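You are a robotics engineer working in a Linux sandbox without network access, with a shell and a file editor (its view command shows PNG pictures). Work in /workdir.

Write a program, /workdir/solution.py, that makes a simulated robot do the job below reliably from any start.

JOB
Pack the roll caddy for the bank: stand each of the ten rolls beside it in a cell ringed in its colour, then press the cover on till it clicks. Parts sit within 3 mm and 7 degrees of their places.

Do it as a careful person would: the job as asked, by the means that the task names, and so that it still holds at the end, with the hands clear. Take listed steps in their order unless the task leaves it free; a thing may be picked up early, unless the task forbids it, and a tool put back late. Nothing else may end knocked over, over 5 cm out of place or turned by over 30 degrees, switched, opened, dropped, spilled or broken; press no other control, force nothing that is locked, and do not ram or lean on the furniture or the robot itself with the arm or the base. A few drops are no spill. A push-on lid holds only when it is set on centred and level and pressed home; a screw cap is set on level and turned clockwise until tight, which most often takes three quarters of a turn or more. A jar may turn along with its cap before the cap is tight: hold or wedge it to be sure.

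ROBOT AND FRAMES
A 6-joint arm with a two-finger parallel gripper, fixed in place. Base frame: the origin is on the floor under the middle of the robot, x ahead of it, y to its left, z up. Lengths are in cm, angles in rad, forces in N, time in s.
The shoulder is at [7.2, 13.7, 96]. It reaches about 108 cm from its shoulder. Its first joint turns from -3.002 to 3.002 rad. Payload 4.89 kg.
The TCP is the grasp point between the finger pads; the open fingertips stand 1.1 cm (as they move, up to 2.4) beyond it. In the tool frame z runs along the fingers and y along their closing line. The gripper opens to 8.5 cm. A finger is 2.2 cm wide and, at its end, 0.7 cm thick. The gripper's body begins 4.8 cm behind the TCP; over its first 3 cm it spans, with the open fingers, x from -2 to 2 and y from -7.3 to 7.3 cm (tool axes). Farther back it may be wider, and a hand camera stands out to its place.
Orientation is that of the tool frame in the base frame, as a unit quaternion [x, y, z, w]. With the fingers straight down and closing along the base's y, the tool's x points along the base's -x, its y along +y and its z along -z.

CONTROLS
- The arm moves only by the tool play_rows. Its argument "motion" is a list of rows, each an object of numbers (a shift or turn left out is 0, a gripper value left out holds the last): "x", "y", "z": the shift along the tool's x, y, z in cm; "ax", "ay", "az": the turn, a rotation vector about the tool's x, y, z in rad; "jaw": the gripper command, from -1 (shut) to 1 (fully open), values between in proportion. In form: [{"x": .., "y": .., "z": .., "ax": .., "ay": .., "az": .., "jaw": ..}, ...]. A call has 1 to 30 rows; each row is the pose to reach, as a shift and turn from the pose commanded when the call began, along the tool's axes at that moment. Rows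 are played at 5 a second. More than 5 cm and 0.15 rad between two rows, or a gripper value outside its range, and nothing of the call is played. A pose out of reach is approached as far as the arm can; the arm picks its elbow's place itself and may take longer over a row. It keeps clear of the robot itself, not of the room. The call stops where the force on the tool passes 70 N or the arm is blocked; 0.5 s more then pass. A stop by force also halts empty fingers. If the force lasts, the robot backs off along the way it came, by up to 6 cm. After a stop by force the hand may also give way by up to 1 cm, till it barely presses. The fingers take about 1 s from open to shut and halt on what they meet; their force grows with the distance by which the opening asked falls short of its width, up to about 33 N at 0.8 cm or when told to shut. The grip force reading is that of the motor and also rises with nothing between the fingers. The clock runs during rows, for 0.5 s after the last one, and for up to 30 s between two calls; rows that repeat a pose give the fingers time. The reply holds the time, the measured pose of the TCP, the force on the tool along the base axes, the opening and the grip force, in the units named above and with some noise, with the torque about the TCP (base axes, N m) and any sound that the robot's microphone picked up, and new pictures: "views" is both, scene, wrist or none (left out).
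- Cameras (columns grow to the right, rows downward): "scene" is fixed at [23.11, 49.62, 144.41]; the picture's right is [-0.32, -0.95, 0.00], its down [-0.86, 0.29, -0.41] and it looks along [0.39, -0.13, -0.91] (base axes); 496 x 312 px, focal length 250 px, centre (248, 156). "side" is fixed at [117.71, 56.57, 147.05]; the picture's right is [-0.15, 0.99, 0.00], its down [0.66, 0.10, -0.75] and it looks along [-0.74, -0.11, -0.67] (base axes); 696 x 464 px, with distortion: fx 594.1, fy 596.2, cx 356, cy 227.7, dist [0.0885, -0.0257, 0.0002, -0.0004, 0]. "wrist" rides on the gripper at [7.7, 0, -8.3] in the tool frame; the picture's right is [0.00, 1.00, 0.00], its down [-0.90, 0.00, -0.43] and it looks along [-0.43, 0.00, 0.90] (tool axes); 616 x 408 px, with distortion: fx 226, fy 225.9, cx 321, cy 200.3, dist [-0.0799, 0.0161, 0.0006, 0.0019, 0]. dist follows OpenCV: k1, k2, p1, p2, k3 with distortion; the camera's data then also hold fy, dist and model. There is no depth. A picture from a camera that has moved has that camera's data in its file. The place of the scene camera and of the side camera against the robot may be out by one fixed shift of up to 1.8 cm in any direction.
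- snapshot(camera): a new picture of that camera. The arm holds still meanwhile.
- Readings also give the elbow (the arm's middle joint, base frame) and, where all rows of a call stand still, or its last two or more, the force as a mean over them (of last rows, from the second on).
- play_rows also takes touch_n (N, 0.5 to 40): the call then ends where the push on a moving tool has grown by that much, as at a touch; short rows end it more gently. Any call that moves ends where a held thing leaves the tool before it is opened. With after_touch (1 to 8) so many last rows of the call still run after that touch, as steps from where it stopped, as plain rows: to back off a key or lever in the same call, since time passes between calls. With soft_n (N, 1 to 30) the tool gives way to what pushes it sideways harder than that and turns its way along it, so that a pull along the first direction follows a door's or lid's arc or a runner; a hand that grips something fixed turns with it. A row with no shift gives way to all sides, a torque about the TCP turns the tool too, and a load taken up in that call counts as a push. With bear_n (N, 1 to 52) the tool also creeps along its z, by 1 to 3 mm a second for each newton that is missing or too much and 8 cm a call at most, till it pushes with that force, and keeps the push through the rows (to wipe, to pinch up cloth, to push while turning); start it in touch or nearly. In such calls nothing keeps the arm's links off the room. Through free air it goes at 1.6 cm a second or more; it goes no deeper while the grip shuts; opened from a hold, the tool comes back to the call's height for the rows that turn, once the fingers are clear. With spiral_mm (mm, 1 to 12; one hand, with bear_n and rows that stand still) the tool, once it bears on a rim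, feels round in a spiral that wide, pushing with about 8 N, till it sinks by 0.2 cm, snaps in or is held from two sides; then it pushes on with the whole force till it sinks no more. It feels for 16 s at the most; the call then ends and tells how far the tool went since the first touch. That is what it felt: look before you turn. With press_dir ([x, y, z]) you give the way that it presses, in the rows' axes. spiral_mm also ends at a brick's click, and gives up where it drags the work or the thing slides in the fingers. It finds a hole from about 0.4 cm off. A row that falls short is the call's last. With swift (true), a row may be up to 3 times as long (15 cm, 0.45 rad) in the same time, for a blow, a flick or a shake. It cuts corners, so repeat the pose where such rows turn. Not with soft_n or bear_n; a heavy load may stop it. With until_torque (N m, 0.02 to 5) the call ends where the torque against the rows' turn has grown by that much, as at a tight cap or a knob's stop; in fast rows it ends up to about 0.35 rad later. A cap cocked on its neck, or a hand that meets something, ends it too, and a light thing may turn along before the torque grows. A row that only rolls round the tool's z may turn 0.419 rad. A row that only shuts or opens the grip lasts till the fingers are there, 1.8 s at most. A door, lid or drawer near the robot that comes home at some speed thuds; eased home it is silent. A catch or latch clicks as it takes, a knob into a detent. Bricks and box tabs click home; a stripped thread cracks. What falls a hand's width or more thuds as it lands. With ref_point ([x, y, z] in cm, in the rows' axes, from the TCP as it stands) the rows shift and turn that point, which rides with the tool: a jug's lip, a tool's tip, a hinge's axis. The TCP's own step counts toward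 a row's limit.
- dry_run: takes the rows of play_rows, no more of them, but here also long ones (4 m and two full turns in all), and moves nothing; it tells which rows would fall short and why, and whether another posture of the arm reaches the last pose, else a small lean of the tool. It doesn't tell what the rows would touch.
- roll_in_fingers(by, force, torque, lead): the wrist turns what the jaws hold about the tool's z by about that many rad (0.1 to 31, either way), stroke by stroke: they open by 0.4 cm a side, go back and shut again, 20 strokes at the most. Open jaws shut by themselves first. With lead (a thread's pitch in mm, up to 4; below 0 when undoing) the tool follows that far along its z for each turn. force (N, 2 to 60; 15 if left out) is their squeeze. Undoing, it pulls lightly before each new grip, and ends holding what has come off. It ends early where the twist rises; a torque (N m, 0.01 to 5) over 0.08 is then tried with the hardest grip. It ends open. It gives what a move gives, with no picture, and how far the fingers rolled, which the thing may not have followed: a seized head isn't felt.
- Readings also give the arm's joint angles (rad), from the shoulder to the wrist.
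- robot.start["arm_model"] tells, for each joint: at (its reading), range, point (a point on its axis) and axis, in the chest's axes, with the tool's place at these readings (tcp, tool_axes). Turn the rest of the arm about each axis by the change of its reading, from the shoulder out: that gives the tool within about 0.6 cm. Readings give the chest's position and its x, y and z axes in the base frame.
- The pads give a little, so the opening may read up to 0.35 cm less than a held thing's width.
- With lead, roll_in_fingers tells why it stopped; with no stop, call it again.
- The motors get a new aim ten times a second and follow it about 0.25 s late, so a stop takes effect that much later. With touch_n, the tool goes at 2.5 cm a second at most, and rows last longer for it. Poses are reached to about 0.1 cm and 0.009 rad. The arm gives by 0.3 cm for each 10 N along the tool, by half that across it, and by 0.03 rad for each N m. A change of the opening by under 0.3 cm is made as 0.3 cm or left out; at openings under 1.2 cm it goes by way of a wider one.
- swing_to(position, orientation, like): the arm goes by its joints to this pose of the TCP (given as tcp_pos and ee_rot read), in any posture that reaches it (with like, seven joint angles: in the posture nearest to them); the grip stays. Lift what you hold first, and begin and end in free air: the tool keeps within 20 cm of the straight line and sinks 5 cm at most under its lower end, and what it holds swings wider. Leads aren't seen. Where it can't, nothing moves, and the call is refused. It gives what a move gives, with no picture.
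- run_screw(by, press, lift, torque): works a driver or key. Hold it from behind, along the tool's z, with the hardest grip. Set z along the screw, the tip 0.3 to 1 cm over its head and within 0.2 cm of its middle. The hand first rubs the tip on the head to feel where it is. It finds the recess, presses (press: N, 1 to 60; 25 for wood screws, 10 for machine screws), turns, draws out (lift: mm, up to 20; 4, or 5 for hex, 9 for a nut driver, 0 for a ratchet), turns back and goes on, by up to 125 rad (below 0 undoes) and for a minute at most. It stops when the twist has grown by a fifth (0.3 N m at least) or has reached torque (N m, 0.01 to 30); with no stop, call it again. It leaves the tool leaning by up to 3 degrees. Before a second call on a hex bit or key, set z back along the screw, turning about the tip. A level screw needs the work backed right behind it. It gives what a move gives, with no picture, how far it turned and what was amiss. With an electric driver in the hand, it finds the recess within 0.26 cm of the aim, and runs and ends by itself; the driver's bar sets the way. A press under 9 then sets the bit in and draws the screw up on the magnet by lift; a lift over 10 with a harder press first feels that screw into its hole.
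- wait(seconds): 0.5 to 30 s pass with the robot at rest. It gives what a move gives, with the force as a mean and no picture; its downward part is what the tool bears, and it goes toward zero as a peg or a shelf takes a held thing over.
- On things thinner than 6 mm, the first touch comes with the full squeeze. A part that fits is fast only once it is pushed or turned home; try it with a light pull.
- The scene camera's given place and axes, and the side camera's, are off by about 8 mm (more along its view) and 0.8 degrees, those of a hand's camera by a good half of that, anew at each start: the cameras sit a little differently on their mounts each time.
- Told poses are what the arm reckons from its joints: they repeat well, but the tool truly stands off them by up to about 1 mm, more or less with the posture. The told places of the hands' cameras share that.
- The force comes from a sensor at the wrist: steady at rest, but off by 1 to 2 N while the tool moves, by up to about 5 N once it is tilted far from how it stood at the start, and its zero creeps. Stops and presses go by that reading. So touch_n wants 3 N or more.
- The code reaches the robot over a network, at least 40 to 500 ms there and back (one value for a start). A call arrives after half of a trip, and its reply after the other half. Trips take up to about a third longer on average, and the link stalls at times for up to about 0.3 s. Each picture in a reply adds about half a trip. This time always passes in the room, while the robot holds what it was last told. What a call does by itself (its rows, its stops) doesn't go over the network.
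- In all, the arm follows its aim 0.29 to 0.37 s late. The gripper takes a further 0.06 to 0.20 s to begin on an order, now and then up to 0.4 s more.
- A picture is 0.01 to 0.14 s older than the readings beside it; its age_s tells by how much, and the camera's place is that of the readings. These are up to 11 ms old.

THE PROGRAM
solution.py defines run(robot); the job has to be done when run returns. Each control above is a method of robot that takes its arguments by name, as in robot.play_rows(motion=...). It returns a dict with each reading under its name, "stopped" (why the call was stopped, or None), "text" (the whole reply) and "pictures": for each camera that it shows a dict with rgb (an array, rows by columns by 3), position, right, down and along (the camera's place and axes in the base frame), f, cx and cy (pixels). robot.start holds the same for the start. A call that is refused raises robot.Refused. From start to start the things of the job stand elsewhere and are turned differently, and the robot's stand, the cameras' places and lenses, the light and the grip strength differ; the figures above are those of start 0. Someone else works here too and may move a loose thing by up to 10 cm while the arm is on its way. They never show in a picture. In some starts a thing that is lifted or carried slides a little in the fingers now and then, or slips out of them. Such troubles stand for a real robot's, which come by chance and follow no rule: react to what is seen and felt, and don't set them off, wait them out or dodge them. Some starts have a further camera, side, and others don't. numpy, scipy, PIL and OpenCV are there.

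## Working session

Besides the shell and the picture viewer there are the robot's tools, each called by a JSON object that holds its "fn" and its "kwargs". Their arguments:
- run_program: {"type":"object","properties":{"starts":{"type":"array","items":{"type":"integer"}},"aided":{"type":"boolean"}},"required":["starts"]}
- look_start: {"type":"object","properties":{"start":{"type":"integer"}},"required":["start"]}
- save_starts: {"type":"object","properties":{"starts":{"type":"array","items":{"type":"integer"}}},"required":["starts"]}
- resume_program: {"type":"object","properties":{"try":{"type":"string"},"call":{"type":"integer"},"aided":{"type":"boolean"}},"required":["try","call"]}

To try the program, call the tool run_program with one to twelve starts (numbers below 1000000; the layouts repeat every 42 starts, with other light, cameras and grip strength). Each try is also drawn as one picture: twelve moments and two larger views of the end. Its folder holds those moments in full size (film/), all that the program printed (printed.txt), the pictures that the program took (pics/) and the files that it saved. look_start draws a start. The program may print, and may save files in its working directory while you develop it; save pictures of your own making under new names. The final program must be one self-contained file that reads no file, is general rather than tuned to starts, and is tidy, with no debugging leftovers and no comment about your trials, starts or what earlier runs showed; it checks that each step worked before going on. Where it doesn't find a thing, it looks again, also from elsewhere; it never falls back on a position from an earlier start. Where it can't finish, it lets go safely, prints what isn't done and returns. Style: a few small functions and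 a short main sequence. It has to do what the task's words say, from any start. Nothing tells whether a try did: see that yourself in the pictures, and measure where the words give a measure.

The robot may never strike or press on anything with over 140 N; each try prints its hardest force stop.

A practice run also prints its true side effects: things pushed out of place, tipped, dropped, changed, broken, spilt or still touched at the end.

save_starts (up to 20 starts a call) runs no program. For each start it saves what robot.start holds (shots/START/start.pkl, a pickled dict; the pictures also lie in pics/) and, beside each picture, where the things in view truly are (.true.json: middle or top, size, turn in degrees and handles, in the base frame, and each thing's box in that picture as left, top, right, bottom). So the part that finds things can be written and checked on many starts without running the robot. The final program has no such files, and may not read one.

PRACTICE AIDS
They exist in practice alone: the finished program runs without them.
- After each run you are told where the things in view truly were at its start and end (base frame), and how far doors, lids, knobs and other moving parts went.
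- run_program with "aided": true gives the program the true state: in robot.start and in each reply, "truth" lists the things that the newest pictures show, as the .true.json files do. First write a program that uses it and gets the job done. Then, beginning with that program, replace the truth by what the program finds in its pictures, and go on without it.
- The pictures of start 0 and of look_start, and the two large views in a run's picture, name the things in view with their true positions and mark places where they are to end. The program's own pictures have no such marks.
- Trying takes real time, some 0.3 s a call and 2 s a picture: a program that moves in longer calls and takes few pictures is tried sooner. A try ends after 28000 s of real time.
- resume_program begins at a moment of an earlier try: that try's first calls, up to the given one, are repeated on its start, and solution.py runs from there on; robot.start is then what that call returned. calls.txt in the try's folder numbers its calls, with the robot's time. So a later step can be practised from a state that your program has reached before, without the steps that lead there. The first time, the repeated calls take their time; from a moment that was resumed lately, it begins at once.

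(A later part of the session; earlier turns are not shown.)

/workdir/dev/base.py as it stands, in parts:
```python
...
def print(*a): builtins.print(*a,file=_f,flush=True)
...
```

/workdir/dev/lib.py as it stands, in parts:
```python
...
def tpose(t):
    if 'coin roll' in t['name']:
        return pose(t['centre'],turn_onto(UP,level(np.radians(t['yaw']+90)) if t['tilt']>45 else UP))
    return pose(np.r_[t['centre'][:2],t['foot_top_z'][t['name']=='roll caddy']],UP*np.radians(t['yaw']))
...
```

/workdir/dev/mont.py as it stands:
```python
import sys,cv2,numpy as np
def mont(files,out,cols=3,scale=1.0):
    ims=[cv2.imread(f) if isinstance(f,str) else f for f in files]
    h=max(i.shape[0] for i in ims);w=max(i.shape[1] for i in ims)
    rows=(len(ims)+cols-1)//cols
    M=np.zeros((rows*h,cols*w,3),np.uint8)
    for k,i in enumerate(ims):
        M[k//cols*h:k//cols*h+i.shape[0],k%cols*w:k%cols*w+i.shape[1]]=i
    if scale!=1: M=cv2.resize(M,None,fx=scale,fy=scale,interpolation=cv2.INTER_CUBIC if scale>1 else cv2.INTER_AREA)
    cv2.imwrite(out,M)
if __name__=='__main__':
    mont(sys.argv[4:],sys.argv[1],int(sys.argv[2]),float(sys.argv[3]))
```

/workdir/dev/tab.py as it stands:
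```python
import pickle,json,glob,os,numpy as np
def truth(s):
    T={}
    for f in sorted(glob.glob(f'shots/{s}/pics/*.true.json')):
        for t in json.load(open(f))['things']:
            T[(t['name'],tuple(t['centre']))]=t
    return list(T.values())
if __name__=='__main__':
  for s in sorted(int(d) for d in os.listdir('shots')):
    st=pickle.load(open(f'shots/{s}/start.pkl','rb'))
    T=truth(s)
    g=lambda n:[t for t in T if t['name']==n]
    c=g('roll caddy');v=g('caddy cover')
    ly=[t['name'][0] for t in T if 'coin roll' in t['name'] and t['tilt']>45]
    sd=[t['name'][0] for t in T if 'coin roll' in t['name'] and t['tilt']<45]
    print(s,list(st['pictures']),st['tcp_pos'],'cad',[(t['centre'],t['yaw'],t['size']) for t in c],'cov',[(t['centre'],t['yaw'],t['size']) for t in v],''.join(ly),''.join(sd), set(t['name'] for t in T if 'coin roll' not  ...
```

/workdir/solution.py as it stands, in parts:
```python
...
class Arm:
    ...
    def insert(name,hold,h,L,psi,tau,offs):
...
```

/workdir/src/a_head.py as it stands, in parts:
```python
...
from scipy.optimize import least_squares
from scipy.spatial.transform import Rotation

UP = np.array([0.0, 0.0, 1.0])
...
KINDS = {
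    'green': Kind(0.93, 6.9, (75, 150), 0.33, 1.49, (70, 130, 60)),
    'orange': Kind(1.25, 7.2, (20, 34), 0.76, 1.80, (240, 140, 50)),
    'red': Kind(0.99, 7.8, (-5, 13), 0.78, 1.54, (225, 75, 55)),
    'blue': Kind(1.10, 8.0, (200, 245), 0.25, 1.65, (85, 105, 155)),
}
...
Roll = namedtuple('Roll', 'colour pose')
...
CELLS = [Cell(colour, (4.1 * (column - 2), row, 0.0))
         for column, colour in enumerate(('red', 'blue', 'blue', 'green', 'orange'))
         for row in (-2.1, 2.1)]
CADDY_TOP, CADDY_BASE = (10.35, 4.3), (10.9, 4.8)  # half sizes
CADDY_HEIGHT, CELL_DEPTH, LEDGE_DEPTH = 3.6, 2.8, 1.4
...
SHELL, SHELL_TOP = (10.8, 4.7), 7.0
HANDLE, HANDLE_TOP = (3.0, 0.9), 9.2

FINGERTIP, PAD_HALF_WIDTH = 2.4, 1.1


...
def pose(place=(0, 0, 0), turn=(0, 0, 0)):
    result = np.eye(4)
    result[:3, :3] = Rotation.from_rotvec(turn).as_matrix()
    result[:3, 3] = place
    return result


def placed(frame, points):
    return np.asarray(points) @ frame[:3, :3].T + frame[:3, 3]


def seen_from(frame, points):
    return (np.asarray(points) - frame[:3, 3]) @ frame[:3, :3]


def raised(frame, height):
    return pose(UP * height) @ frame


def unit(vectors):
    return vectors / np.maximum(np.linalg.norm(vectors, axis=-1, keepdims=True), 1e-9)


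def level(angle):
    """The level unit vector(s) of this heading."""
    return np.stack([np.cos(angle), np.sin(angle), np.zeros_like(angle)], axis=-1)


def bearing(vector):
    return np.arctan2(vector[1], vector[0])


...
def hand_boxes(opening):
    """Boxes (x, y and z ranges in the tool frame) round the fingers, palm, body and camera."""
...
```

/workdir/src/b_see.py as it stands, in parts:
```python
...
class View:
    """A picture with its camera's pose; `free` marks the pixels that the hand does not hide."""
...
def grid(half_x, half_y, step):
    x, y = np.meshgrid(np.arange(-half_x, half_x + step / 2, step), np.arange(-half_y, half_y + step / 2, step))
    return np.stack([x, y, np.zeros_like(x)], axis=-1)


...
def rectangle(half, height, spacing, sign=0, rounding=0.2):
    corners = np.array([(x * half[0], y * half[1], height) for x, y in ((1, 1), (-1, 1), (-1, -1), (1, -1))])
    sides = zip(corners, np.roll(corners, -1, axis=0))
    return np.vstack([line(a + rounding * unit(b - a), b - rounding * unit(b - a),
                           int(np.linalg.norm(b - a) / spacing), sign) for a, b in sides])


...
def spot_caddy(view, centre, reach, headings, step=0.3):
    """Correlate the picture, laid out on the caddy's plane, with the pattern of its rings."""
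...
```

```bash
cd /workdir; cat runs/008_start1/out.txt | cut -c1-260 | tail -48; P=runs/008_start1/pics; ls $P | grep png | tail -22 | tr '\n' ' '; python dev/mont.py /tmp/m.png 3 1 $P/004_wrist.png $P/010_wrist.png $P/089_wrist.png $P/096_wrist.png $P/156_wrist.png $P/163_wrist.png
```

```text
   down (0, 0) depth 0.99 [38.96 64.21 86.41] None [0.9, 0.3, -2.5] 2.2 []
   true [40.1, 65.8, 84.6] 55.0 1 in hand [ 0.99 -0.03  4.15]
  settle 3 [-0.02  0.   -0.  ]
   down (-0.2, -0.2) depth 0.00 [38.74 64.   87.4 ] stopped in row 5: the force on the tool changed by as much as was asked; the commanded pose now lies on the row's line, as far along as the tool got [1.1, 0.4, -0.1] 2.2 ["stopped in row 5: the force on the t
   spiral [38.92 64.28 84.62] stopped in row 3: it sank and bears again, or is held from two sides; the commanded pose is now the measured one [0.8, -0.1, -0.1] 2.2 ['mean force: [1.05, 0.14, 1.19]', 'the tool went since the first touch: [0.2, 0.31, -2.79]', '
   true [40.0, 65.8, 80.8] 55.0 0 in hand [1.   0.04 4.13]
   bottom depth 2.79 [38.91 64.26 84.61] stopped in row 3: the force on the tool changed by as much as was asked; the commanded pose now lies on the row's line, as far along as the tool got [0.7, 0.0, 0.0] 2.2 ["stopped in row 3: the force on the tool changed 
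   true [40.0, 65.7, 80.8] 55.0 0 in hand [ 1.05 -0.02  4.08]
  jaw 3.3 3.37 0.0 [0.5, 0.1, -0.8] [38.91 64.26 84.61]
   true [40.0, 65.7, 80.8] 55.0 0 in hand [4.89 0.03 8.68]
go [38.92 64.27 95.6 ] [0.03 0.06 0.01] [ 0.0001 -0.0057 -0.0013] [0.897, 0.456, 0.0, 1.854, 3.0, 1.531, -0.047] [1.2, 0.2, -1.0] 3.37 245.2
go [35.25 55.91 93.92] [ 0.   -0.05 -0.02] [ 0.0059 -0.0008  0.0034] [0.705, 0.377, 0.0, 1.702, 2.016, 1.138, 1.407] [0.4, -0.1, 0.0] 4.25 249.4
   true [34.8, 56.3, 80.6] -41.0 0 in hand [-5.06 -0.05 12.32]
   at [35.25 55.86 85.89] None [0.0, 0.1, 0.1] 4.25 []
   true [34.8, 56.3, 80.6] -41.0 0 in hand [-1.66  0.06  5.06]
  jaw 0 1.8 42.8 [-0.3, 0.1, 0.7] [35.25 55.87 85.9 ]
   true [34.8, 56.3, 80.6] -41.0 0 in hand [-1.67  0.04  5.07]
   lift [35.24 55.91 95.45] None [0.0, -0.3, -2.2] 1.8 []
go [44.82 63.93 95.4 ] [ 0.01  0.02 -0.12] [-0.0007  0.0042 -0.0001] [0.705, 0.627, 0.0, 1.274, 1.857, 1.14, 1.464] [0.2, -0.2, -2.2] 1.8 261.1
   true [44.4, 64.4, 90.0] -44.0 0 in hand [-1.65  0.03  5.06]
  settle 5 [ 0.01  0.02 -0.03]
   down (0, 0) depth -0.03 [44.8  63.95 89.53] stopped in row 5: the force on the tool changed by as much as was asked; the commanded pose now lies on the row's line, as far along as the tool got [0.3, -0.1, -2.0] 1.8 ["stopped in row 5: the force on the tool 
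   true [44.3, 64.4, 84.2] -44.0 0 in hand [-1.66 -0.01  5.11]
  settle 1 [-0.01  0.02  0.  ]
   down (0.15, 0.15) depth -0.01 [44.95 64.11 89.51] stopped in row 5: the force on the tool changed by as much as was asked; the commanded pose now lies on the row's line, as far along as the tool got [0.5, -0.1, -1.4] 1.8 ["stopped in row 5: the force on the
   true [44.5, 64.6, 84.2] -44.0 0 in hand [-1.65  0.05  5.09]
  settle 3 [ 0.   -0.   -0.06]
   down (0.25, 0.25) depth 0.03 [45.07 64.22 89.47] stopped in row 6: the force on the tool changed by as much as was asked; the commanded pose now lies on the row's line, as far along as the tool got [0.3, 0.5, -1.3] 1.8 ["stopped in row 6: the force on the t
   true [44.6, 64.6, 84.2] -44.0 0 in hand [-1.69 -0.04  5.03]
  settle 2 [-0.01 -0.    0.01]
   down (0.15, -0.15) depth 0.03 [44.94 63.77 89.47] stopped in row 6: the force on the tool changed by as much as was asked; the commanded pose now lies on the row's line, as far along as the tool got [0.6, -0.4, 0.4] 1.8 ["stopped in row 6: the force on the 
   true [44.5, 64.2, 84.2] -44.0 0 in hand [-1.69 -0.    5.03]
  settle 0 [0.01 0.01 0.  ]
   down (0.25, -0.25) depth 0.07 [45.06 63.71 89.43] stopped in row 6: the force on the tool changed by as much as was asked; the commanded pose now lies on the row's line, as far along as the tool got [0.1, 0.1, -1.0] 1.8 ["stopped in row 6: the force on the 
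   true [44.6, 64.2, 84.1] -44.0 0 in hand [-1.68  0.03  5.1 ]
  settle 5 [-0.02 -0.01  0.01]
   down (0, 0) depth 0.04 [44.85 63.91 89.46] stopped in row 6: the force on the tool changed by as much as was asked; the commanded pose now lies on the row's line, as far along as the tool got [0.2, 0.0, -2.3] 1.8 ["stopped in row 6: the force on the tool ch
   true [44.4, 64.4, 84.2] -44.0 0 in hand [-1.64  0.03  5.04]
   press depth 1.27 [44.87 63.97 88.23] None [-0.2, -0.3, 4.2] 1.8 []
   press depth 1.28 [44.9  63.97 88.22] None [-1.1, -0.4, 10.0] 1.8 []
   press depth 1.32 [44.91 63.95 88.18] None [-1.5, -0.9, 16.0] 1.8 []
   press depth 1.40 [44.89 63.95 88.1 ] None [-3.5, -1.3, 20.5] 1.8 ['heard: snap']
   press depth 1.41 [44.89 63.94 88.09] None [-2.8, -0.6, 26.2] 1.8 []
   true [44.4, 64.4, 82.8] -44.0 0 in hand [-1.65 -0.03  5.07]
   pull [44.89 63.94 88.09] None [0.9, 2.4, 9.7] 1.8 []
   pull [44.89 63.94 88.09] None [1.8, 2.5, 5.8] 1.8 []
  jaw 4 4.03 0.0 [0.3, -0.2, -0.3] [44.89 63.94 88.09]
   true [44.4, 64.4, 82.8] -44.0 0 in hand [-5.87 -0.09 13.83]
156_wrist.png 161_wrist.png 163_wrist.png 165_wrist.png 167_wrist.png 172_wrist.png 176_wrist.png 185_wrist.png 187_wrist.png 190_wrist.png 193_wrist.png 196_wrist.png 198_wrist.png 201_wrist.png 211_wrist.png 216_wrist.png 224_wrist.png 230_wrist.png 235_wrist.png 246_wrist.png 254_wrist.png 260_wrist.png 
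```

View /tmp/m.png

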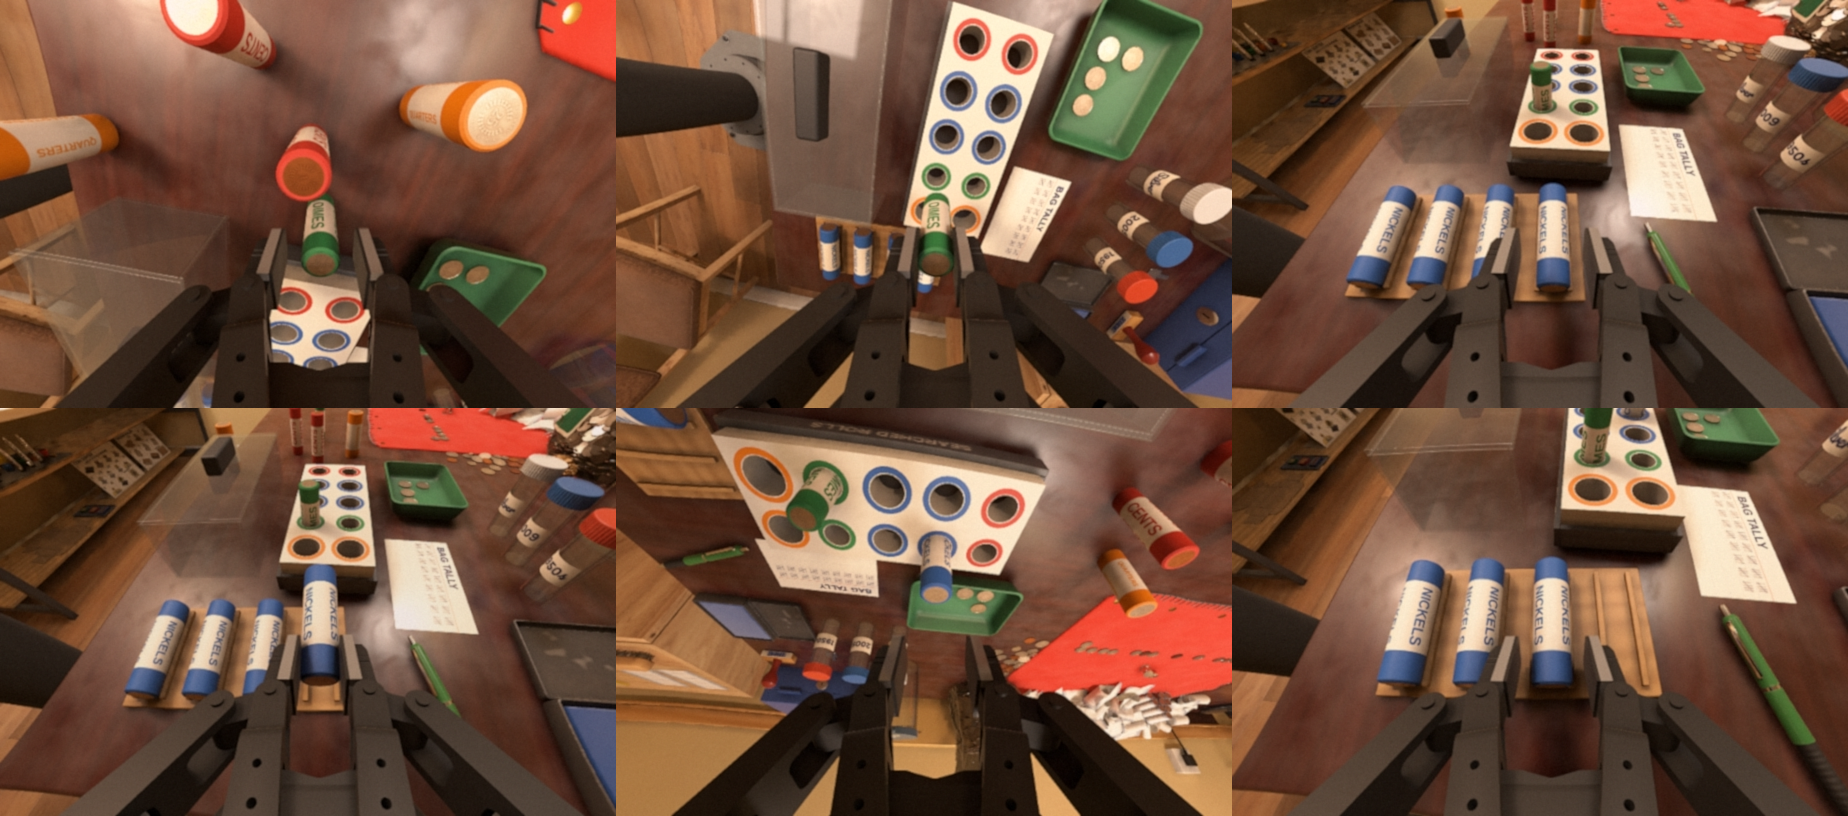

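```bash
cd /workdir; python - <<'E'
import sys,pickle; sys.path.insert(0,'dev')
from tab import *
import collections
print(set((tuple(pickle.load(open(f'shots/{s}/start.pkl','rb'))['chest position'])) for s in range(42)))
D=collections.defaultdict(list)
u=np.array([1,-1,0])/2**.5; v=np.array([1,1,0])/2**.5
for s in range(42):
    T=truth(s); c=[t for t in T if t['name']=='roll caddy']
    if not c: print(s,'no caddy'); continue
    c=np.array(c[0]['centre'])
    for t in T:
        d=np.array(t['centre'])-c; D[t['name']].append([d@u,d@v,*t['size'],t['foot_top_z'][1]])
for k,a in D.items():
    a=np.array(a); print(k,len(a),np.round(a.min(0),1),np.round(a.max(0),1))
print([s for s in range(42) if sum('coin roll' in t['name'] for t in truth(s))!=10])
E
```

```text
{(0.03, -0.02, 96.0), (0.0, -0.0, 96.01), (0.0, 0.0, 96.0), (-0.01, -0.01, 96.01), (0.0, 0.02, 95.99), (-0.01, -0.0, 96.02), (0.01, -0.01, 96.01), (0.01, -0.0, 96.02), (0.0, -0.02, 96.01), (0.01, 0.01, 95.99), (0.0, -0.01, 96.02), (-0.01, 0.02, 96.0), (0.0, 0.01, 95.98), (-0.01, 0.0, 95.98), (-0.01, 0.01, 95.99), (-0.0, -0.03, 95.99), (-0.0, -0.0, 95.99), (-0.02, -0.01, 96.01), (0.02, -0.03, 95.98), (0.02, -0.0, 95.98), (0.01, 0.0, 96.01), (-0.0, -0.01, 96.01), (0.0, -0.01, 96.0), (-0.01, -0.02, 96.0), (0.01, -0.01, 96.02), (0.02, -0.0, 96.01), (0.0, 0.01, 95.99), (-0.01, 0.0, 95.99), (0.01, 0.01, 96.0), (-0.01, 0.01, 96.01), (-0.01, 0.01, 96.0), (-0.0, -0.01, 95.99)}
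roll caddy 42 [ 0.   0.  21.8  9.6  3.6 79.6] [ 0.   0.  21.8  9.6  3.6 79.6]
red coin roll 84 [-36.3 -17.7   2.    2.    7.8  83.8] [-11.5   4.9   2.    2.    7.8  83.8]
blue coin roll 168 [ 17.4 -16.7   2.2   2.2   8.   78.6] [24.   3.8  2.2  2.2  8.  78.6]
green coin roll 84 [-34.9 -18.8   1.9   1.9   6.9  82.9] [-12.    6.9   1.9   1.9   6.9  82.9]
orange coin roll 84 [-35.8 -18.4   2.5   2.5   7.2  83.2] [-14.1   5.3   2.5   2.5   7.2  83.2]
caddy cover 42 [ -5.4 -15.5  21.6   9.4   9.2  85.2] [  3.8 -11.6  21.6   9.4   9.2  85.2]
roll rest 9 [17.7 -9.8  9.2 17.6  0.8 76.8] [21.6 -2.8  9.2 17.6  0.8 76.8]
nickel 15 [-13.   10.8   2.1   2.1   0.2  76.6] [-6.5 13.9  2.1  2.1  0.2 76.6]
coin tray 4 [-10.   12.3  13.   10.    2.6  78.6] [-8.9 13.3 13.  10.   2.6 78.6]
[]
```

```bash
cd /workdir; cat > src/c_plan.py <<'E'
# ---------------------------------------------------------------- planning

# A grip is the tool's pose in the frame of the thing that it holds.
Scene = namedtuple('Scene', 'caddy cover loose seated')
Plan = namedtuple('Plan', 'score thing grip')
SPINS = np.array([pose(turn=UP * angle) for angle in np.radians(np.arange(0, 360, 10))])


def hand(heading, lean, tool_point=(0, 0, 0), point=(0, 0, 0)):
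    """The tool with the camera's side to this heading and the fingers leant from straight down towards it,
    shifted so that one of its own points lies on a given point."""
    return pose(point, UP * heading) @ pose(turn=(np.pi, 0, 0)) @ pose(turn=(0, lean, 0)) @ pose(np.negative(tool_point))


def wrist(tools):
    """For one or many tool poses: the wrist joints' centres, the reach to spare and the last joint's angle."""
    hub = tools[..., :3, 3] - TOOL_LENGTH * tools[..., :3, 2]
    x, y, _ = np.moveaxis(hub - SHOULDER, -1, 0)
    left = level(np.arctan2(y, x) + np.arccos(np.minimum(WRIST_OFFSET / np.hypot(x, y), 1)))
    knuckle = hub + WRIST_LINK * unit(np.cross(left, tools[..., :3, 2]))
    forearm = knuckle - WRIST_OFFSET * left
    last_joint = np.arctan2((left * tools[..., :3, 0]).sum(-1), (left * tools[..., :3, 1]).sum(-1))
    return np.stack([hub, knuckle, forearm], axis=-2), STRETCH - np.linalg.norm(forearm - SHOULDER, axis=-1), last_joint


def box_corners(boxes):
    return np.array([list(itertools.product(*box)) for box in boxes])


def lowest(tools, points):
    """The height of the lowest of the wrist joints and these points of the tool frame."""
    return np.minimum(tools[..., 2, 3] + (tools[..., 2, :3] @ points.T).min(-1),
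                      wrist(tools)[0][..., 2].min(-1) - JOINT_RADIUS)


def roll_points(roll):
    radius, length = KINDS[roll.colour][:2]
    ring = radius * level(np.arange(10) * np.pi / 5)
    return placed(roll.pose, np.vstack([ring + height * length * UP for height in np.linspace(-0.5, 0.5, 7)]))


def cover_points(cover):
    top = grid(*SHELL, 1.17).reshape(-1, 3) + SHELL_TOP * UP
    walls = [rectangle(SHELL, height, 1.2)[:, :3] for height in (0, 2.5, 5)]
    return placed(cover, np.vstack([top, grid(*HANDLE, 0.6).reshape(-1, 3) + HANDLE_TOP * UP] + walls))


def obstacles(scene, but=None):
    """Points on everything that the hand has to keep clear of."""
    clouds = [roll_points(roll) for roll in scene.loose + scene.seated if roll is not but]
    clouds.append(placed(scene.caddy, grid(*CADDY_BASE, 1.2).reshape(-1, 3)))
    if scene.cover is not but:
        clouds.append(cover_points(scene.cover))
    return np.vstack(clouds)


def table_height(caddy):
    return caddy[2, 3] - CADDY_HEIGHT


def clearance(tools, opening, points, table):
    """The least distance from the hand and wrist to the points and the table, for each tool pose."""
    boxes = np.array(hand_boxes(opening))
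    room = lowest(tools, box_corners(boxes).reshape(-1, 3)) - table
    for index, (tool, joints) in enumerate(zip(tools, wrist(tools)[0])):
        local = seen_from(tool, points)
        local = local[np.hypot(local[:, 0], local[:, 1]) < 12]
        outside = np.maximum(np.maximum(boxes[:, None, :, 0] - local, local - boxes[:, None, :, 1]), 0)
        room[index] = min(room[index], np.linalg.norm(outside, axis=2).min(initial=9),
                          cdist(joints, points).min() - JOINT_RADIUS)
    return room


def best_frame(scene, frames, grip, opening, but=None):
    """Of these poses of a gripped thing, the one that suits the arm best; the score is -inf if none will do."""
    tools = frames @ grip
    _, spare, last_joint = wrist(tools)
    spare = np.minimum(spare, wrist(raised(tools, 9))[1])
    usable = (spare > 0) & (abs(last_joint) < 2.8)
    room = np.zeros(len(tools))
    room[usable] = clearance(tools[usable], opening, obstacles(scene, but), table_height(scene.caddy))
    scores = np.where(room > 0.2, np.minimum(room, 1) + 0.2 * np.minimum(spare, 2) - 0.05 * abs(last_joint), -np.inf)
    return Plan(scores.max(), frames[scores.argmax()], grip)


def best(plans):
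    return max(plans, key=lambda plan: plan.score)


def stands(roll):
    return roll.pose[2, 2] > 0.9


def seat(caddy, cell, colour):
    return caddy @ pose(cell.place + (KINDS[colour].length / 2 - CELL_DEPTH) * UP)


def free_seats(scene, colour):
    """All turns of a roll in the empty cells of its colour."""
    seats = [seat(scene.caddy, cell, colour) for cell in CELLS if cell.colour == colour]
    taken = [roll.pose[:3, 3] for roll in scene.loose + scene.seated]
    return np.array([place @ spin for place in seats for spin in SPINS
                     if all(np.linalg.norm(place[:3, 3] - other) > 1.6 for other in taken)]).reshape(-1, 4, 4)


def standing_grip(colour, lean):
    return hand(0, lean, (0, 0, 1.4), (0, 0, KINDS[colour].length / 2 - 1.0))


def lying_grip(lean, along):
    """A grip on a roll whose x points up, with the fingers' lowest corner a little under its axis."""
    return hand(0, lean - np.pi / 2, (-PAD_HALF_WIDTH * np.clip(4 * lean, -1, 1), 0, FINGERTIP), (-0.55, 0, along))


def lying_frames(roll):
    """The roll's pose with x upwards and z towards one end or the other."""
    frames = np.array([roll.pose, roll.pose])
    for frame, axis in zip(frames, (roll.pose[:3, 2], -roll.pose[:3, 2])):
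        side = unit(np.cross(axis, UP))
        frame[:3, :3] = np.column_stack([np.cross(side, axis), side, axis])
    return frames


def end_grips(roll):
    """Grips near a roll's end, each with what it costs and the poses in which the roll can be taken by it."""
    if stands(roll):
        return [(0.5 * abs(lean), standing_grip(roll.colour, lean), roll.pose @ SPINS)
                for lean in np.radians([0, -10, -20, -30, -40, 35, 45, 55])]
    along, frames = KINDS[roll.colour].length / 2 - 1.3, lying_frames(roll)
    grips = [(abs(lean - 1), lying_grip(lean, along), frames) for lean in np.radians([65, 60, 55, 50, 45])]
    mirror = SPINS[18]
    return grips + [(1.0, mirror @ lying_grip(lean, along) @ mirror, frames) for lean in np.radians([30, 35])]


def plan_packing(scene, roll):
    """The best way to take a roll so that it can be stood in a cell."""
    width, seats = 2 * KINDS[roll.colour].radius, free_seats(scene, roll.colour)
    plans = [Plan(-np.inf, None, None)]
    for cost, grip, frames in end_grips(roll):
        take = best_frame(scene, frames, grip, width + TAKING_GAP, roll)
        if len(seats) and np.isfinite(take.score):
            put = best_frame(scene, seats, grip, width + RELEASE_GAP, roll)
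            plans.append(take._replace(score=take.score + put.score - cost))
    return best(plans)
E
python - <<'E'
import re
s=open('/workdir/src/a_head.py').read()
s=s.replace("from scipy.spatial.transform","from scipy.spatial.distance import cdist\nfrom scipy.spatial.transform")
s=s.replace("FINGERTIP, PAD_HALF_WIDTH = 2.4, 1.1\n","""# The arm and hand.
SHOULDER, STRETCH = np.array([6.0, 0.0, 96.0]), 81.0
TOOL_LENGTH, WRIST_LINK, WRIST_OFFSET, JOINT_RADIUS = 24.2, 10.0, 13.3, 6.5
FINGERTIP, PAD_HALF_WIDTH = 2.4, 1.1
TAKING_GAP, RELEASE_GAP = 1.4, 0.9  # how much wider than a thing the fingers open
TRAVEL_HEIGHT = 10.5  # over the table, for the lowest point of the hand and its load
""")
open('/workdir/src/a_head.py','w').write(s)
E
cat > dev/t2.py <<'E'
from lib import *
from tab import truth
import collections
def desc(T):
    y=T[:3,1]; h=np.cross(UP,y); return '%3.0f/%3.0f'%(np.degrees(bearing(h))%360,np.degrees(np.arctan2(T[:3,2]@h,-T[2,2])))
def load(s):
    T=truth(s); g=lambda n:[t for t in T if t['name']==n]
    return Scene(tpose(g('roll caddy')[0]),tpose(g('caddy cover')[0]),[Roll(t['name'].split()[0],tpose(t)) for t in T if 'coin roll' in t['name']],[])
if __name__=='__main__':
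  for s in map(int,sys.argv[1:]):
    sc=load(s); o=''; t0=time.time()
    while sc.loose:
        for r in sorted(sc.loose,key=lambda r:(not stands(r),KINDS[r.colour].length)):
            p=plan_packing(sc,r)
            if np.isfinite(p.score): break
        else: o+=' STUCK '+''.join(r.colour[0] for r in sc.loose); break
        q=best_frame(sc,free_seats(sc,r.colour),p.grip,2*KINDS[r.colour].radius+RELEASE_GAP,r)
        d=desc(p.thing@p.grip)
        if not stands(r) or abs(int(d[4:]))>20: o+=' %s %s>%s %.1f'%(r.colour[0],d,desc(q.thing@q.grip),p.score)
        sc=sc._replace(loose=[x for x in sc.loose if x is not r],seated=sc.seated+[Roll(r.colour,q.thing)])
    print(s,'%.0fs'%(time.time()-t0),o,flush=True)
E
cd dev; export OMP_NUM_THREADS=1; (cd ..; python dev/t2.py $(seq 0 20) > /tmp/a.txt & python dev/t2.py $(seq 21 41) > /tmp/b.txt; wait; cat /tmp/a.txt /tmp/b.txt)
```

```text
0 1s  b 137/ 45>145/-45 1.7 b 137/ 60>255/-30 2.0 b 137/ 60>235/-30 2.2 STUCK b
1 2s  b 140/ 60>256/-30 2.0 b 140/ 60>196/-30 2.0 b 140/ 60>296/-30 1.8 b 140/ 60>126/-30 2.2
2 1s  b 134/ 55>195/-35 2.0 b 134/ 60>195/-30 2.1 b 134/ 65>315/-25 2.3 STUCK b
3 1s  b 147/ 45>159/-45 1.8 b 147/ 55>199/-35 2.7 STUCK bb
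4 1s  b 124/ 55>195/-35 2.2 b 124/ 60>255/-30 2.1 b 124/ 60>295/-30 1.8 b 124/ 60>315/-30 2.0
5 1s  b 137/ 45>276/-45 1.9 b 137/ 60>196/-30 2.0 b 137/ 60>146/-30 2.2 STUCK b
6 1s  b 138/ 55>195/-35 2.1 b 138/ 60>265/-30 2.0 b 138/ 65>335/-25 1.8 b 138/ 60>145/-30 2.2
7 2s  b 135/ 60>194/-30 2.0 b 135/ 60>264/-30 2.0 b 135/ 60>334/-30 1.7 b 135/ 60>144/-30 2.2
8 1s  b 129/ 45>293/-45 1.7 b 129/ 60>193/-30 2.1 b 129/ 60>153/-30 1.8 b 129/ 60>323/-30 2.2
9 1s  b 133/ 45>275/-45 1.6 b 133/ 55>195/-35 2.6 STUCK bb
10 2s  b 130/ 55>195/-35 2.1 b 130/ 60>195/-30 2.0 b 130/ 65>135/-25 2.0 b 130/ 60>145/-30 2.2
11 1s  o 240/-30>245/-30 1.9 b 126/ 60>255/-30 2.1 b 126/ 60>195/-30 2.0 b 126/ 60>295/-30 1.8 b 126/ 60>225/-30 2.0
12 1s  b 132/ 60>198/-30 2.1 b 132/ 60>258/-30 2.0 b 132/ 60>158/-30 1.8 b 132/ 60>328/-30 2.2
13 1s  b 143/ 45>156/-45 1.6 b 143/ 50>196/-40 2.1 b 143/ 60>136/-30 2.3 STUCK b
14 1s  b 133/ 60>197/-30 2.0 b 133/ 60>267/-30 2.1 b 133/ 60>337/-30 1.7 b 133/ 60>147/-30 2.2
15 1s  b 133/ 45>155/-45 1.8 b 133/ 55>195/-35 2.7 STUCK bb
16 1s  b 122/ 55>194/-35 2.2 b 122/ 60>194/-30 2.1 b 122/ 60>134/-30 1.9 b 122/ 60>324/-30 2.1
17 1s  b 118/ 60>195/-30 2.1 b 118/ 55>265/-35 2.1 b 118/ 60>145/-30 2.2 STUCK b
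18 1s  g 250/-30>226/-30 2.4 b 134/ 50>196/-40 1.6 b 134/ 60>256/-30 2.0 b 134/ 60>296/-30 1.8 b 134/ 60>226/-30 2.0
19 1s  b 139/ 60>253/-30 2.0 b 139/ 60>193/-30 2.0 b 139/ 60>293/-30 1.7 b 139/ 60>323/-30 2.1
20 1s  b 140/ 45>274/-45 1.8 b 140/ 55>194/-35 2.7 STUCK bb
21 1s  b 138/ 50>195/-40 2.0 b 138/ 60>255/-30 2.1 b 138/ 60>295/-30 1.7 b 138/ 60>325/-30 2.0
22 2s  b 135/ 55>193/-35 2.0 b 135/ 60>193/-30 2.0 b 135/ 65>133/-25 2.0 b 135/ 60>143/-30 2.2
23 1s  b 140/ 55>253/-35 2.0 b 140/ 60>193/-30 2.0 b 140/ 60>293/-30 1.7 b 140/ 60>323/-30 2.1
24 2s  b 127/ 55>199/-35 2.1 b 127/ 55>269/-35 2.1 b 127/ 60>339/-30 1.8 b 127/ 60>149/-30 2.2
25 1s  b 143/ 45>152/-45 1.7 b 143/ 50>192/-40 2.6 STUCK bb
26 1s  b 143/ 55>251/-35 2.0 b 143/ 60>251/-30 2.1 b 143/ 60>301/-30 1.9 b 143/ 55>301/-35 2.3
27 2s  b 143/ 60>255/-30 2.1 b 143/ 60>255/-30 2.1 b 143/ 60>305/-30 2.0 b 143/ 55>305/-35 2.3
28 2s  b 120/ 55>195/-35 2.2 b 120/ 55>265/-35 2.2 b 120/ 60>335/-30 1.8 b 120/ 60>145/-30 2.2
29 1s  b 134/ 50>187/-40 2.0 b 134/ 60>267/-30 2.1 b 134/ 60>337/-30 1.7 b 134/ 60>147/-30 2.2
30 1s  b 139/ 60>255/-30 2.0 b 139/ 60>195/-30 2.0 b 139/ 60>295/-30 1.8 b 139/ 60>325/-30 2.1
31 1s  b 133/ 60>253/-30 2.1 b 133/ 60>193/-30 2.0 b 133/ 60>293/-30 1.7 b 133/ 60>323/-30 2.1
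32 1s  b 139/ 45>155/-45 1.7 b 139/ 55>195/-35 2.0 b 139/ 60>135/-30 2.5 STUCK b
33 2s  b 135/ 60>252/-30 2.0 b 135/ 60>192/-30 2.0 b 135/ 60>292/-30 1.7 b 135/ 60>322/-30 2.1
34 2s  b 144/ 55>255/-35 2.1 b 144/ 60>255/-30 2.0 b 144/ 60>305/-30 2.0 b 144/ 55>305/-35 2.3
35 2s  b 138/ 60>195/-30 2.0 b 138/ 60>195/-30 2.1 b 138/ 65>135/-25 2.0 b 138/ 60>145/-30 2.2
36 1s  b 137/ 45>159/-45 1.6 b 137/ 55>199/-35 2.1 b 137/ 65>319/-25 1.9 b 137/ 60>229/-30 2.0
37 1s  b 139/ 45>151/-45 1.9 b 139/ 60>191/-30 2.0 b 139/ 65>311/-25 2.0 b 139/ 60>321/-30 2.0
38 1s  b 147/ 55>195/-35 2.1 b 147/ 55>195/-35 2.0 b 147/ 65>135/-25 1.9 b 147/ 60>145/-30 2.2
39 2s  b 133/ 60>255/-30 2.0 b 133/ 60>255/-30 2.0 b 133/ 60>305/-30 2.0 b 133/ 55>305/-35 2.3
40 1s  b 138/ 50>190/-40 2.0 b 138/ 60>250/-30 2.0 b 138/ 60>290/-30 1.7 b 138/ 60>320/-30 2.1
41 1s  STUCK bbbb
```

```bash
cd /workdir; sed -i 's/mirror @ lying_grip(lean, along) @ mirror/lying_grip(lean, along) @ mirror/' src/c_plan.py; export OMP_NUM_THREADS=1; python dev/t2.py 0 2 3 5 9 13 15 17 20 25 32 41
```

```text
0 1s  b 137/ 45>145/-45 1.7 b 137/ 60>255/-30 2.0 b 137/ 60>235/-30 2.2 STUCK b
2 1s  b 314/-35> 75/ 55 0.8 b 134/ 55>195/-35 2.0 b 134/ 60>145/-30 1.7 b 134/ 60>235/-30 2.1
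3 1s  b 147/-35>119/ 55 0.5 b 327/-35>319/ 55 0.1 b 147/ 60>229/-30 1.6 STUCK b
5 1s  b 317/-35> 76/ 55 0.7 b 137/ 50>196/-40 1.8 b 137/ 60>146/-30 1.6 b 137/ 60>236/-30 2.1
9 1s  b 133/-35>115/ 55 0.8 b 133/ 45>175/-45 1.1 b 133/ 55>305/-35 2.3 STUCK b
13 1s  b 143/ 45>156/-45 1.6 b 143/ 50>196/-40 2.1 b 143/ 60>136/-30 2.3 STUCK b
15 1s  b 133/ 45>155/-45 1.8 b 133/ 55>195/-35 2.7 STUCK bb
17 1s  b 118/ 60>195/-30 2.1 b 118/ 55>265/-35 2.1 b 118/ 60>145/-30 2.2 STUCK b
20 1s  b 320/-35>114/ 55 0.4 b 140/ 50>314/-40 1.6 b 140/ 60>224/-30 2.3 STUCK b
25 1s  b 143/ 45>152/-45 1.7 b 143/ 50>192/-40 2.6 STUCK bb
32 1s  b 139/ 45>155/-45 1.7 b 139/ 55>195/-35 2.0 b 139/ 60>135/-30 2.5 STUCK b
41 1s  b 329/-35> 95/ 55 0.7 STUCK bbb
```

```bash
cd /workdir; sed -n '/^def run/,$p' runs/006_start0/solution.py; python - <<'E'
import sys; sys.path.insert(0,'dev')
from lib import *
from tab import truth
bad=0
for s in range(46):
    st=pickle.load(open(f'shots/{s}/start.pkl','rb')); C=tpose([t for t in truth(s) if t['name']=='roll caddy'][0]); o=''; t0=time.time()
    for k,p in st['pictures'].items():
        v=View(p); sc,g=spot_caddy(v,np.array([40,40,79.6]),75,np.radians(np.arange(0,360,6)),.4)
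        o+=' %s %.2f %3.0f'%(k,sc,np.linalg.norm(g[:2,3]-C[:2,3]))
    print(s,o,'%.1f'%(time.time()-t0))
E
```

```text
def run(robot):
    T=robot.start['truth']
    g=lambda n:[t for t in T if t['name']==n]
    c=np.array(g('roll caddy')[0]['centre'])
    a=Arm(robot); rad=np.radians
    a.log.append(('start',robot.start,robot.start))
    u=np.array([1,-1,0])/2**.5; v=np.array([1,1,0])/2**.5
    def view(target,dist,psi,tau,name):
        R=frame(rad(psi),rad(tau)); along=R@np.array([-.43,0,.903])
        p=target-along*dist-R@np.array([7.7,0,-8.3])
        a.go(p,rad(psi),rad(tau)); r=a.snap(name); return r
    view(c,45,225,0,'far')
    view(c,28,225,-15,'low')
    view(c-v*4,26,290,10,'cal1')
    view(c+u*18-v*8,24,170,10,'blue')
    view(c-v*13,24,140,20,'cover')
    view(c,23,85,25,'top')
    view(c-u*20-v*6,28,95,25,'stand')
    view(c-u*24-v*6,34,230,-10,'stand2')
    view(c-u*20-v*6,30,170,0,'stand3')
0  scene 0.61   1 wrist 0.29  60 side 0.69   2 5.1
1  scene 0.78   2 wrist 0.71   0 side 0.78   1 5.1
2  scene 0.75   2 wrist 0.32  58 side 0.77   1 5.0
3  scene 0.76   1 wrist 0.37   0 side 0.79   0 4.7
4  scene 0.71   1 wrist 0.34   2 side 0.75   2 4.5
5  scene 0.62   1 wrist 0.67   3 side 0.80   1 4.9
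6  scene 0.71   2 wrist 0.80   0 side 0.72   3 5.0
7  scene 0.76   1 wrist 0.79   1 side 0.75   1 4.9
8  scene 0.81   2 wrist 0.81   0 side 0.76   1 5.0
9  scene 0.76   2 wrist 0.50   1 side 0.78   0 5.3
10  scene 0.68   1 wrist 0.78   0 side 0.75   1 4.9
11  scene 0.68   3 wrist 0.33   1 side 0.74   2 5.1
12  scene 0.72   2 wrist 0.73   1 side 0.79   1 5.1
13  scene 0.73   1 wrist 0.63   1 side 0.75   1 5.2
14  scene 0.72   1 wrist 0.82   1 side 0.88   1 5.1
15  scene 0.76   1 wrist 0.73   1 side 0.64   1 4.8
16  scene 0.67   1 wrist 0.33  41 side 0.80   1 5.1
17  scene 0.71   2 wrist 0.33  59 side 0.73   0 5.4
18  scene 0.73   1 wrist 0.31  60 side 0.77   1 4.7
19  scene 0.82   1 wrist 0.78   0 side 0.84   1 5.2
20  scene 0.75   2 wrist 0.83   0 side 0.83   2 5.0
21  scene 0.71   1 wrist 0.44   2 side 0.72   0 5.1
22  scene 0.75   1 wrist 0.30  55 side 0.82   2 5.1
23  scene 0.77   2 wrist 0.32  51 side 0.85   1 5.2
24  scene 0.76   1 wrist 0.82   0 side 0.83   2 5.0
25  scene 0.81   2 wrist 0.87   1 side 0.83   1 4.8
26  scene 0.71   0 wrist 0.83   1 side 0.66   2 4.6
27  scene 0.56   1 wrist 0.78   1 side 0.77   2 5.4
28  scene 0.66   2 wrist 0.34   0 side 0.70   1 5.1
29  scene 0.77   1 wrist 0.75   1 side 0.78   3 5.4
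30  scene 0.74   3 wrist 0.33  41 side 0.72   1 4.8
31  scene 0.44   2 wrist 0.34  56 side 0.84   2 4.9
32  scene 0.47   2 wrist 0.82   1 side 0.77   1 5.1
33  scene 0.76   2 wrist 0.65   1 side 0.88   2 4.7
34  scene 0.73   1 wrist 0.59   1 side 0.77   0 5.1
35  scene 0.69   1 wrist 0.31  55 side 0.76   2 4.7
36  scene 0.75   3 wrist 0.38   1 side 0.76   2 5.2
37  scene 0.81   2 wrist 0.34   1 side 0.85   2 5.1
38  scene 0.72   2 wrist 0.78   1 side 0.71   1 5.0
39  scene 0.72   2 wrist 0.67   1 side 0.74   1 5.7
40  scene 0.75   1 wrist 0.75   1 side 0.85   1 5.3
41  scene 0.68   1 wrist 0.42   0 side 0.72   0 5.2
42  scene 0.79   1 wrist 0.42   0 side 0.75   2 5.6
43  scene 0.74   0 wrist 0.31  52 side 0.80   1 4.8
44  scene 0.72   3 wrist 0.34   6 side 0.73   2 5.2
45  scene 0.73   2 wrist 0.30  42 side 0.81   0 5.1
```

```bash
cd /workdir; python - <<'E'
s=open('src/c_plan.py').read()
a=s.index('def best_frame'); b=s.index('def stands')
s=s[:a]+'''def merits(scene, tools, opening, but):
    """How well these tool poses suit the arm; -inf where one is out of reach or too tight."""
    _, spare, last_joint = wrist(tools)
    spare = np.minimum(spare, wrist(raised(tools, TRAVEL_HEIGHT - 1))[1])
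    usable = (spare > 0) & (abs(last_joint) < 2.8)
    room = np.zeros(len(tools))
    room[usable] = clearance(tools[usable], opening, obstacles(scene, but), table_height(scene.caddy))
    return np.where(room > 0.2, np.minimum(room, 1) + 0.2 * np.minimum(spare, 2) - 0.05 * abs(last_joint), -np.inf)


def best(plans):
    return max([Plan(-np.inf, None, None), *plans], key=lambda plan: plan.score)


def best_frame(scene, frames, grip, opening, but):
    """Of these poses of a gripped thing, the one that suits the arm best."""
    return best(Plan(score, frame, grip) for score, frame in zip(merits(scene, frames @ grip, opening, but), frames))


'''+s[b:]
a=s.index('def end_grips')
s=s[:a]+'''def end_grips(roll):
    """Grips near a roll's end, each with what it costs and the poses in which the roll can be taken by it."""
    if stands(roll):
        return [(0.5 * abs(lean), standing_grip(roll.colour, lean), roll.pose @ SPINS)
                for lean in np.radians([0, -10, -20, -30, -40, 40, 55])]
    return [(abs(lean - 1), lying_grip(lean, KINDS[roll.colour].length / 2 - 1.3), lying_frames(roll))
            for lean in np.radians([60, 65, 55, 50, 45])]


def plan_packing(scene, roll):
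    """The best way to take a roll so that it can be stood in a cell."""
    width, seats, plans = 2 * KINDS[roll.colour].radius, free_seats(scene, roll.colour), []
    for cost, grip, frames in end_grips(roll):
        take = best_frame(scene, frames, grip, width + TAKING_GAP, roll)
        if take.score > -np.inf:
            put = best_frame(scene, seats, grip, width + RELEASE_GAP, roll)
            plans.append(take._replace(score=take.score + put.score - cost))
    return best(plans)


def plan_moving(scene, roll, spots):
    """The best way to take a lying roll by its middle, and a pose near the spots in which its end is easy to take."""
    radius, length = KINDS[roll.colour][:2]
    middle, others = np.mean(spots, axis=0), obstacles(scene, roll)
    flat = pose((0, 0, table_height(scene.caddy) + radius), (0, -np.pi / 2, 0))
    rests = np.array([pose((*(middle + spot)[:2] / 2, 0)) @ spin @ flat for spot in [middle, *spots] for spin in SPINS])
    scores = np.array([min(cdist(roll_points(roll._replace(pose=rest)), others).min(), 3) - 3 for rest in rests])
    scores += merits(scene, rests @ lying_grip(np.pi / 3, length / 2 - 1.3), 2 * radius + TAKING_GAP, roll)
    scores -= 0.1 * np.linalg.norm(rests[:, :2, 3] - middle[:2], axis=1)
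    rests, scores = rests[scores > -1], scores[scores > -1]
    options = [(Plan(-np.inf, None, None), None)]
    for lean in np.radians([0, -15, 15, -30, 30]):
        grip = lying_grip(lean, 0)
        take = best_frame(scene, lying_frames(roll), grip, 2 * radius + TAKING_GAP, roll)
        totals = scores + merits(scene, rests @ grip, 2 * radius + RELEASE_GAP, roll) + take.score - 0.5 * abs(lean)
        options += [(take._replace(score=total), rest) for total, rest in zip(totals, rests)]
    return max(options, key=lambda option: option[0].score)


def plan_covering(scene):
    """The best way to take the cover by its handle so that it can be set on the caddy."""
    width, turns, plans = 2 * HANDLE[1], SPINS[::18], []
    for lean in np.radians([-10, 0, 10, 20, 30]):
        grip = hand(0, lean, (-PAD_HALF_WIDTH * np.sign(lean), 0, FINGERTIP), (-np.sign(lean), 0, SHELL_TOP + 0.4))
        take = best_frame(scene, scene.cover @ turns, grip, width + 2, scene.cover)
        put = best_frame(scene, closed_cover(scene.caddy) @ turns, grip, width + 2, scene.cover)
        plans.append(take._replace(score=take.score + put.score - 0.5 * abs(lean)))
    return best(plans)
'''
s=s.replace('''def free_seats''','''def closed_cover(caddy):
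    return raised(caddy, -LEDGE_DEPTH)


def free_seats''')
open('src/c_plan.py','w').write(s)
s=open('dev/t2.py').read()
s=s.replace("sc=load(s);","sc=load(s); spots=[r.pose[:3,3] for r in sc.loose if stands(r)];")
s=s.replace("        else: o+=' STUCK '+''.join(r.colour[0] for r in sc.loose); break\n","""        else:
            p,rest=plan_moving(sc,r,spots)
            if rest is None: o+=' STUCK '+''.join(r.colour[0] for r in sc.loose); break
            o+=' MOVE %s>%s %.1f'%(desc(p.thing@p.grip),desc(rest@p.grip),p.score)
            sc=sc._replace(loose=[x for x in sc.loose if x is not r]+[r._replace(pose=rest)]); continue
""")
s=s.replace("if not stands(r) or abs(int(d[4:]))>20:","if 'MOVE' in o:")
s=s.replace("    print(s,","    p=plan_covering(sc); o+=' cover %s %.1f'%(desc(p.thing@p.grip),p.score) if p.thing is not None else ' NOCOVER'\n    print(s,")
open('dev/t2.py','w').write(s)
E
export OMP_NUM_THREADS=1; (python dev/t2.py $(seq 0 20) > /tmp/a.txt & python dev/t2.py $(seq 21 41) > /tmp/b.txt; wait; cat /tmp/a.txt /tmp/b.txt)
```

```text
21 1s  cover 134/  0 2.4
22 1s  cover 140/ -0 2.5
23 1s  cover 315/ -0 2.5
24 1s  cover 134/  0 2.5Traceback (most recent call last):
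  File "/workdir/dev/t2.py", line 17, in <module>
    p,rest=plan_moving(sc,r,spots)
           ~~~~~~~~~~~^^^^^^^^^^^^
  File "/workdir/src/c_plan.py", line 158, in plan_moving
    scores += merits(scene, rests @ lying_grip(np.pi / 3, length / 2 - 1.3), 2 * radius + TAKING_GAP, roll)
numpy._core._exceptions._UFuncOutputCastingError: Cannot cast ufunc 'add' output from dtype('float64') to dtype('int64') with casting rule 'same_kind'
Traceback (most recent call last):
  File "/workdir/dev/t2.py", line 17, in <module>
    p,rest=plan_moving(sc,r,spots)
           ~~~~~~~~~~~^^^^^^^^^^^^
  File "/workdir/src/c_plan.py", line 158, in plan_moving
    scores += merits(scene, rests @ lying_grip(np.pi / 3, length / 2 - 1.3), 2 * radius + TAKING_GAP, roll)
numpy._core._exceptions._UFuncOutputCastingError: Cannot cast ufunc 'add' output from dtype('float64') to dtype('int64') with casting rule 'same_kind'
```

```bash
cd /workdir; sed -i 's/others).min(), 3) - 3 for/others).min() - 3, 0.0) for/' src/c_plan.py; export OMP_NUM_THREADS=1; (python dev/t2.py $(seq 0 20) > /tmp/a.txt & python dev/t2.py $(seq 21 41) > /tmp/b.txt; wait; cat /tmp/a.txt /tmp/b.txt | awk '/MOVE|STUCK|NOCOVER/{print;next}{printf "%s:%s%s,%s; ",$1,$4,$5,$6}')
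```

```text
0 1s  MOVE 137/  0>350/  0 3.0 b 350/ 60>305/-30 1.7 cover 146/ 30 1.9
1:319/-0,2.4; 2 1s  MOVE 134/  0>340/  0 3.0 b 340/ 60>225/-30 1.5 cover 133/ -0 2.2
3 1s  MOVE 147/  0>340/  0 2.8 b 340/ 60>139/-30 1.9 MOVE 147/  0>340/  0 3.0 b 340/ 60>229/-30 1.5 cover 136/  0 2.1
4:139/-0,2.4; 5 1s  MOVE 137/  0>320/ -0 3.1 b 320/ 60>236/-30 1.7 cover 131/  0 2.5
6:134/0,2.5; 7:134/0,2.5; 8:310/-0,2.4; 9 1s  MOVE 133/  0>340/  0 2.8 b 340/ 60>145/-30 1.8 MOVE 313/ 15>340/ 15 2.8 b 340/ 60>235/-30 1.7 cover 130/ 20 1.9
10:146/0,2.5; 11:316/30,1.9; 12:135/-0,2.5; 13 1s  MOVE 143/  0>340/  0 3.0 b 340/ 55>226/-35 1.5 cover 139/ -0 2.1
14:133/-0,2.5; 15 1s  MOVE 133/  0>330/ -0 2.8 b 330/ 60>135/-30 1.9 STUCK b NOCOVER
16:137/-0,2.4; 17 1s  STUCK b NOCOVER
18:310/30,2.0; 19:311/0,2.4; 20 1s  MOVE 140/  0>340/  0 2.8 b 340/ 60>144/-30 1.8 MOVE 140/  0>340/  0 3.0 b 340/ 60>234/-30 1.7 cover 128/  0 2.2
21:134/0,2.4; 22:140/-0,2.5; 23:315/-0,2.5; 24:134/0,2.5; 25 1s  MOVE 143/  0>330/ -0 2.8 b 330/ 60>132/-30 2.1 MOVE 143/  0>330/ -0 3.0 b 330/ 60>322/-30 1.6 cover 135/ -0 2.5
26:317/-0,2.5; 27:135/-0,2.4; 28:137/-0,2.5; 29:135/-0,2.5; 30:316/0,2.5; 31:315/-0,2.5; 32 1s  MOVE 139/ -0>310/  0 3.1 b 310/ 60>145/-30 1.8 cover 137/ -0 2.5
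33:315/-0,2.5; 34:318/-0,2.4; 35:136/0,2.5; 36:317/10,2.0; 37:135/-0,2.4; 38:139/-0,2.5; 39:140/-0,2.4; 40:132/0,2.4; 41 2s  MOVE 149/  0>330/ -0 2.9 b 330/ 55>195/-35 2.2 MOVE 149/  0>330/ -0 2.8 b 330/ 55>265/-35 2.2 MOVE 149/  0>330/ -0 2.8 b 330/ 60>145/-30 1.8 MOVE 149/  0>330/ -0 2.9 b 330/ 60>235/-30 1.7 cover 139/ -0 2.3
```

```bash
cd /workdir; cat > /tmp/t.py <<'E'
import sys; sys.path.insert(0,'/workdir/dev')
from t2 import *
for s in (15,17):
    sc=load(s); spots=[r.pose[:3,3] for r in sc.loose if stands(r)]
    B=sorted([r for r in sc.loose if not stands(r)],key=lambda r:-np.hypot(*r.pose[:2,3])); r=B[0]
    print(s,r.pose[:3,3],np.hypot(*r.pose[:2,3]),sc.caddy[:3,3],np.mean(spots,0))
    sc=sc._replace(loose=[r])
    for lean in (0,-15,15,-30,30):
        T=lying_frames(r)@lying_grip(np.radians(lean),0)
        print(lean,np.round(wrist(T)[1],1),np.round(wrist(raised(T,9.5))[1],1),np.round(wrist(T)[2],1),np.round(merits(sc,T,3.6,r),1))
    print(plan_moving(sc,r,spots)[0].score)
E
python /tmp/t.py
```

```text
15 [80.4 53.6 77.5] 96.62877418243492 [65.9 64.5 79.6] [46.61666667 72.18333333 79.63333333]
0 [-0.1 -0.1] [-1.5 -1.5] [ 1.3 -1.8] [-inf -inf]
-15 [ 0.6 -1.1] [-0.7 -2.5] [ 1.4 -1.9] [-inf -inf]
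15 [-1.1  0.6] [-2.5 -0.7] [ 1.2 -1.8] [-inf -inf]
-30 [ 0.9 -2.6] [-0.1 -3.9] [ 1.4 -2. ] [-inf -inf]
30 [-2.6  0.9] [-3.9 -0.1] [ 1.1 -1.7] [-inf -inf]
-inf
17 [81.8 50.2 77.5] 95.97541351825477 [65.9 64.5 79.6] [46.38333333 76.35       79.63333333]
0 [0.7 0.7] [-0.7 -0.7] [ 1.5 -1.6] [-inf -inf]
-15 [0.  1.1] [-1.4 -0.3] [ 1.6 -1.7] [-inf -inf]
15 [1.1 0. ] [-0.3 -1.4] [ 1.5 -1.6] [-inf -inf]
-30 [-1.1  1.2] [-2.3 -0.1] [ 1.7 -1.8] [-inf -inf]
30 [ 1.2 -1.1] [-0.1 -2.3] [ 1.4 -1.5] [-inf -inf]
-inf
```

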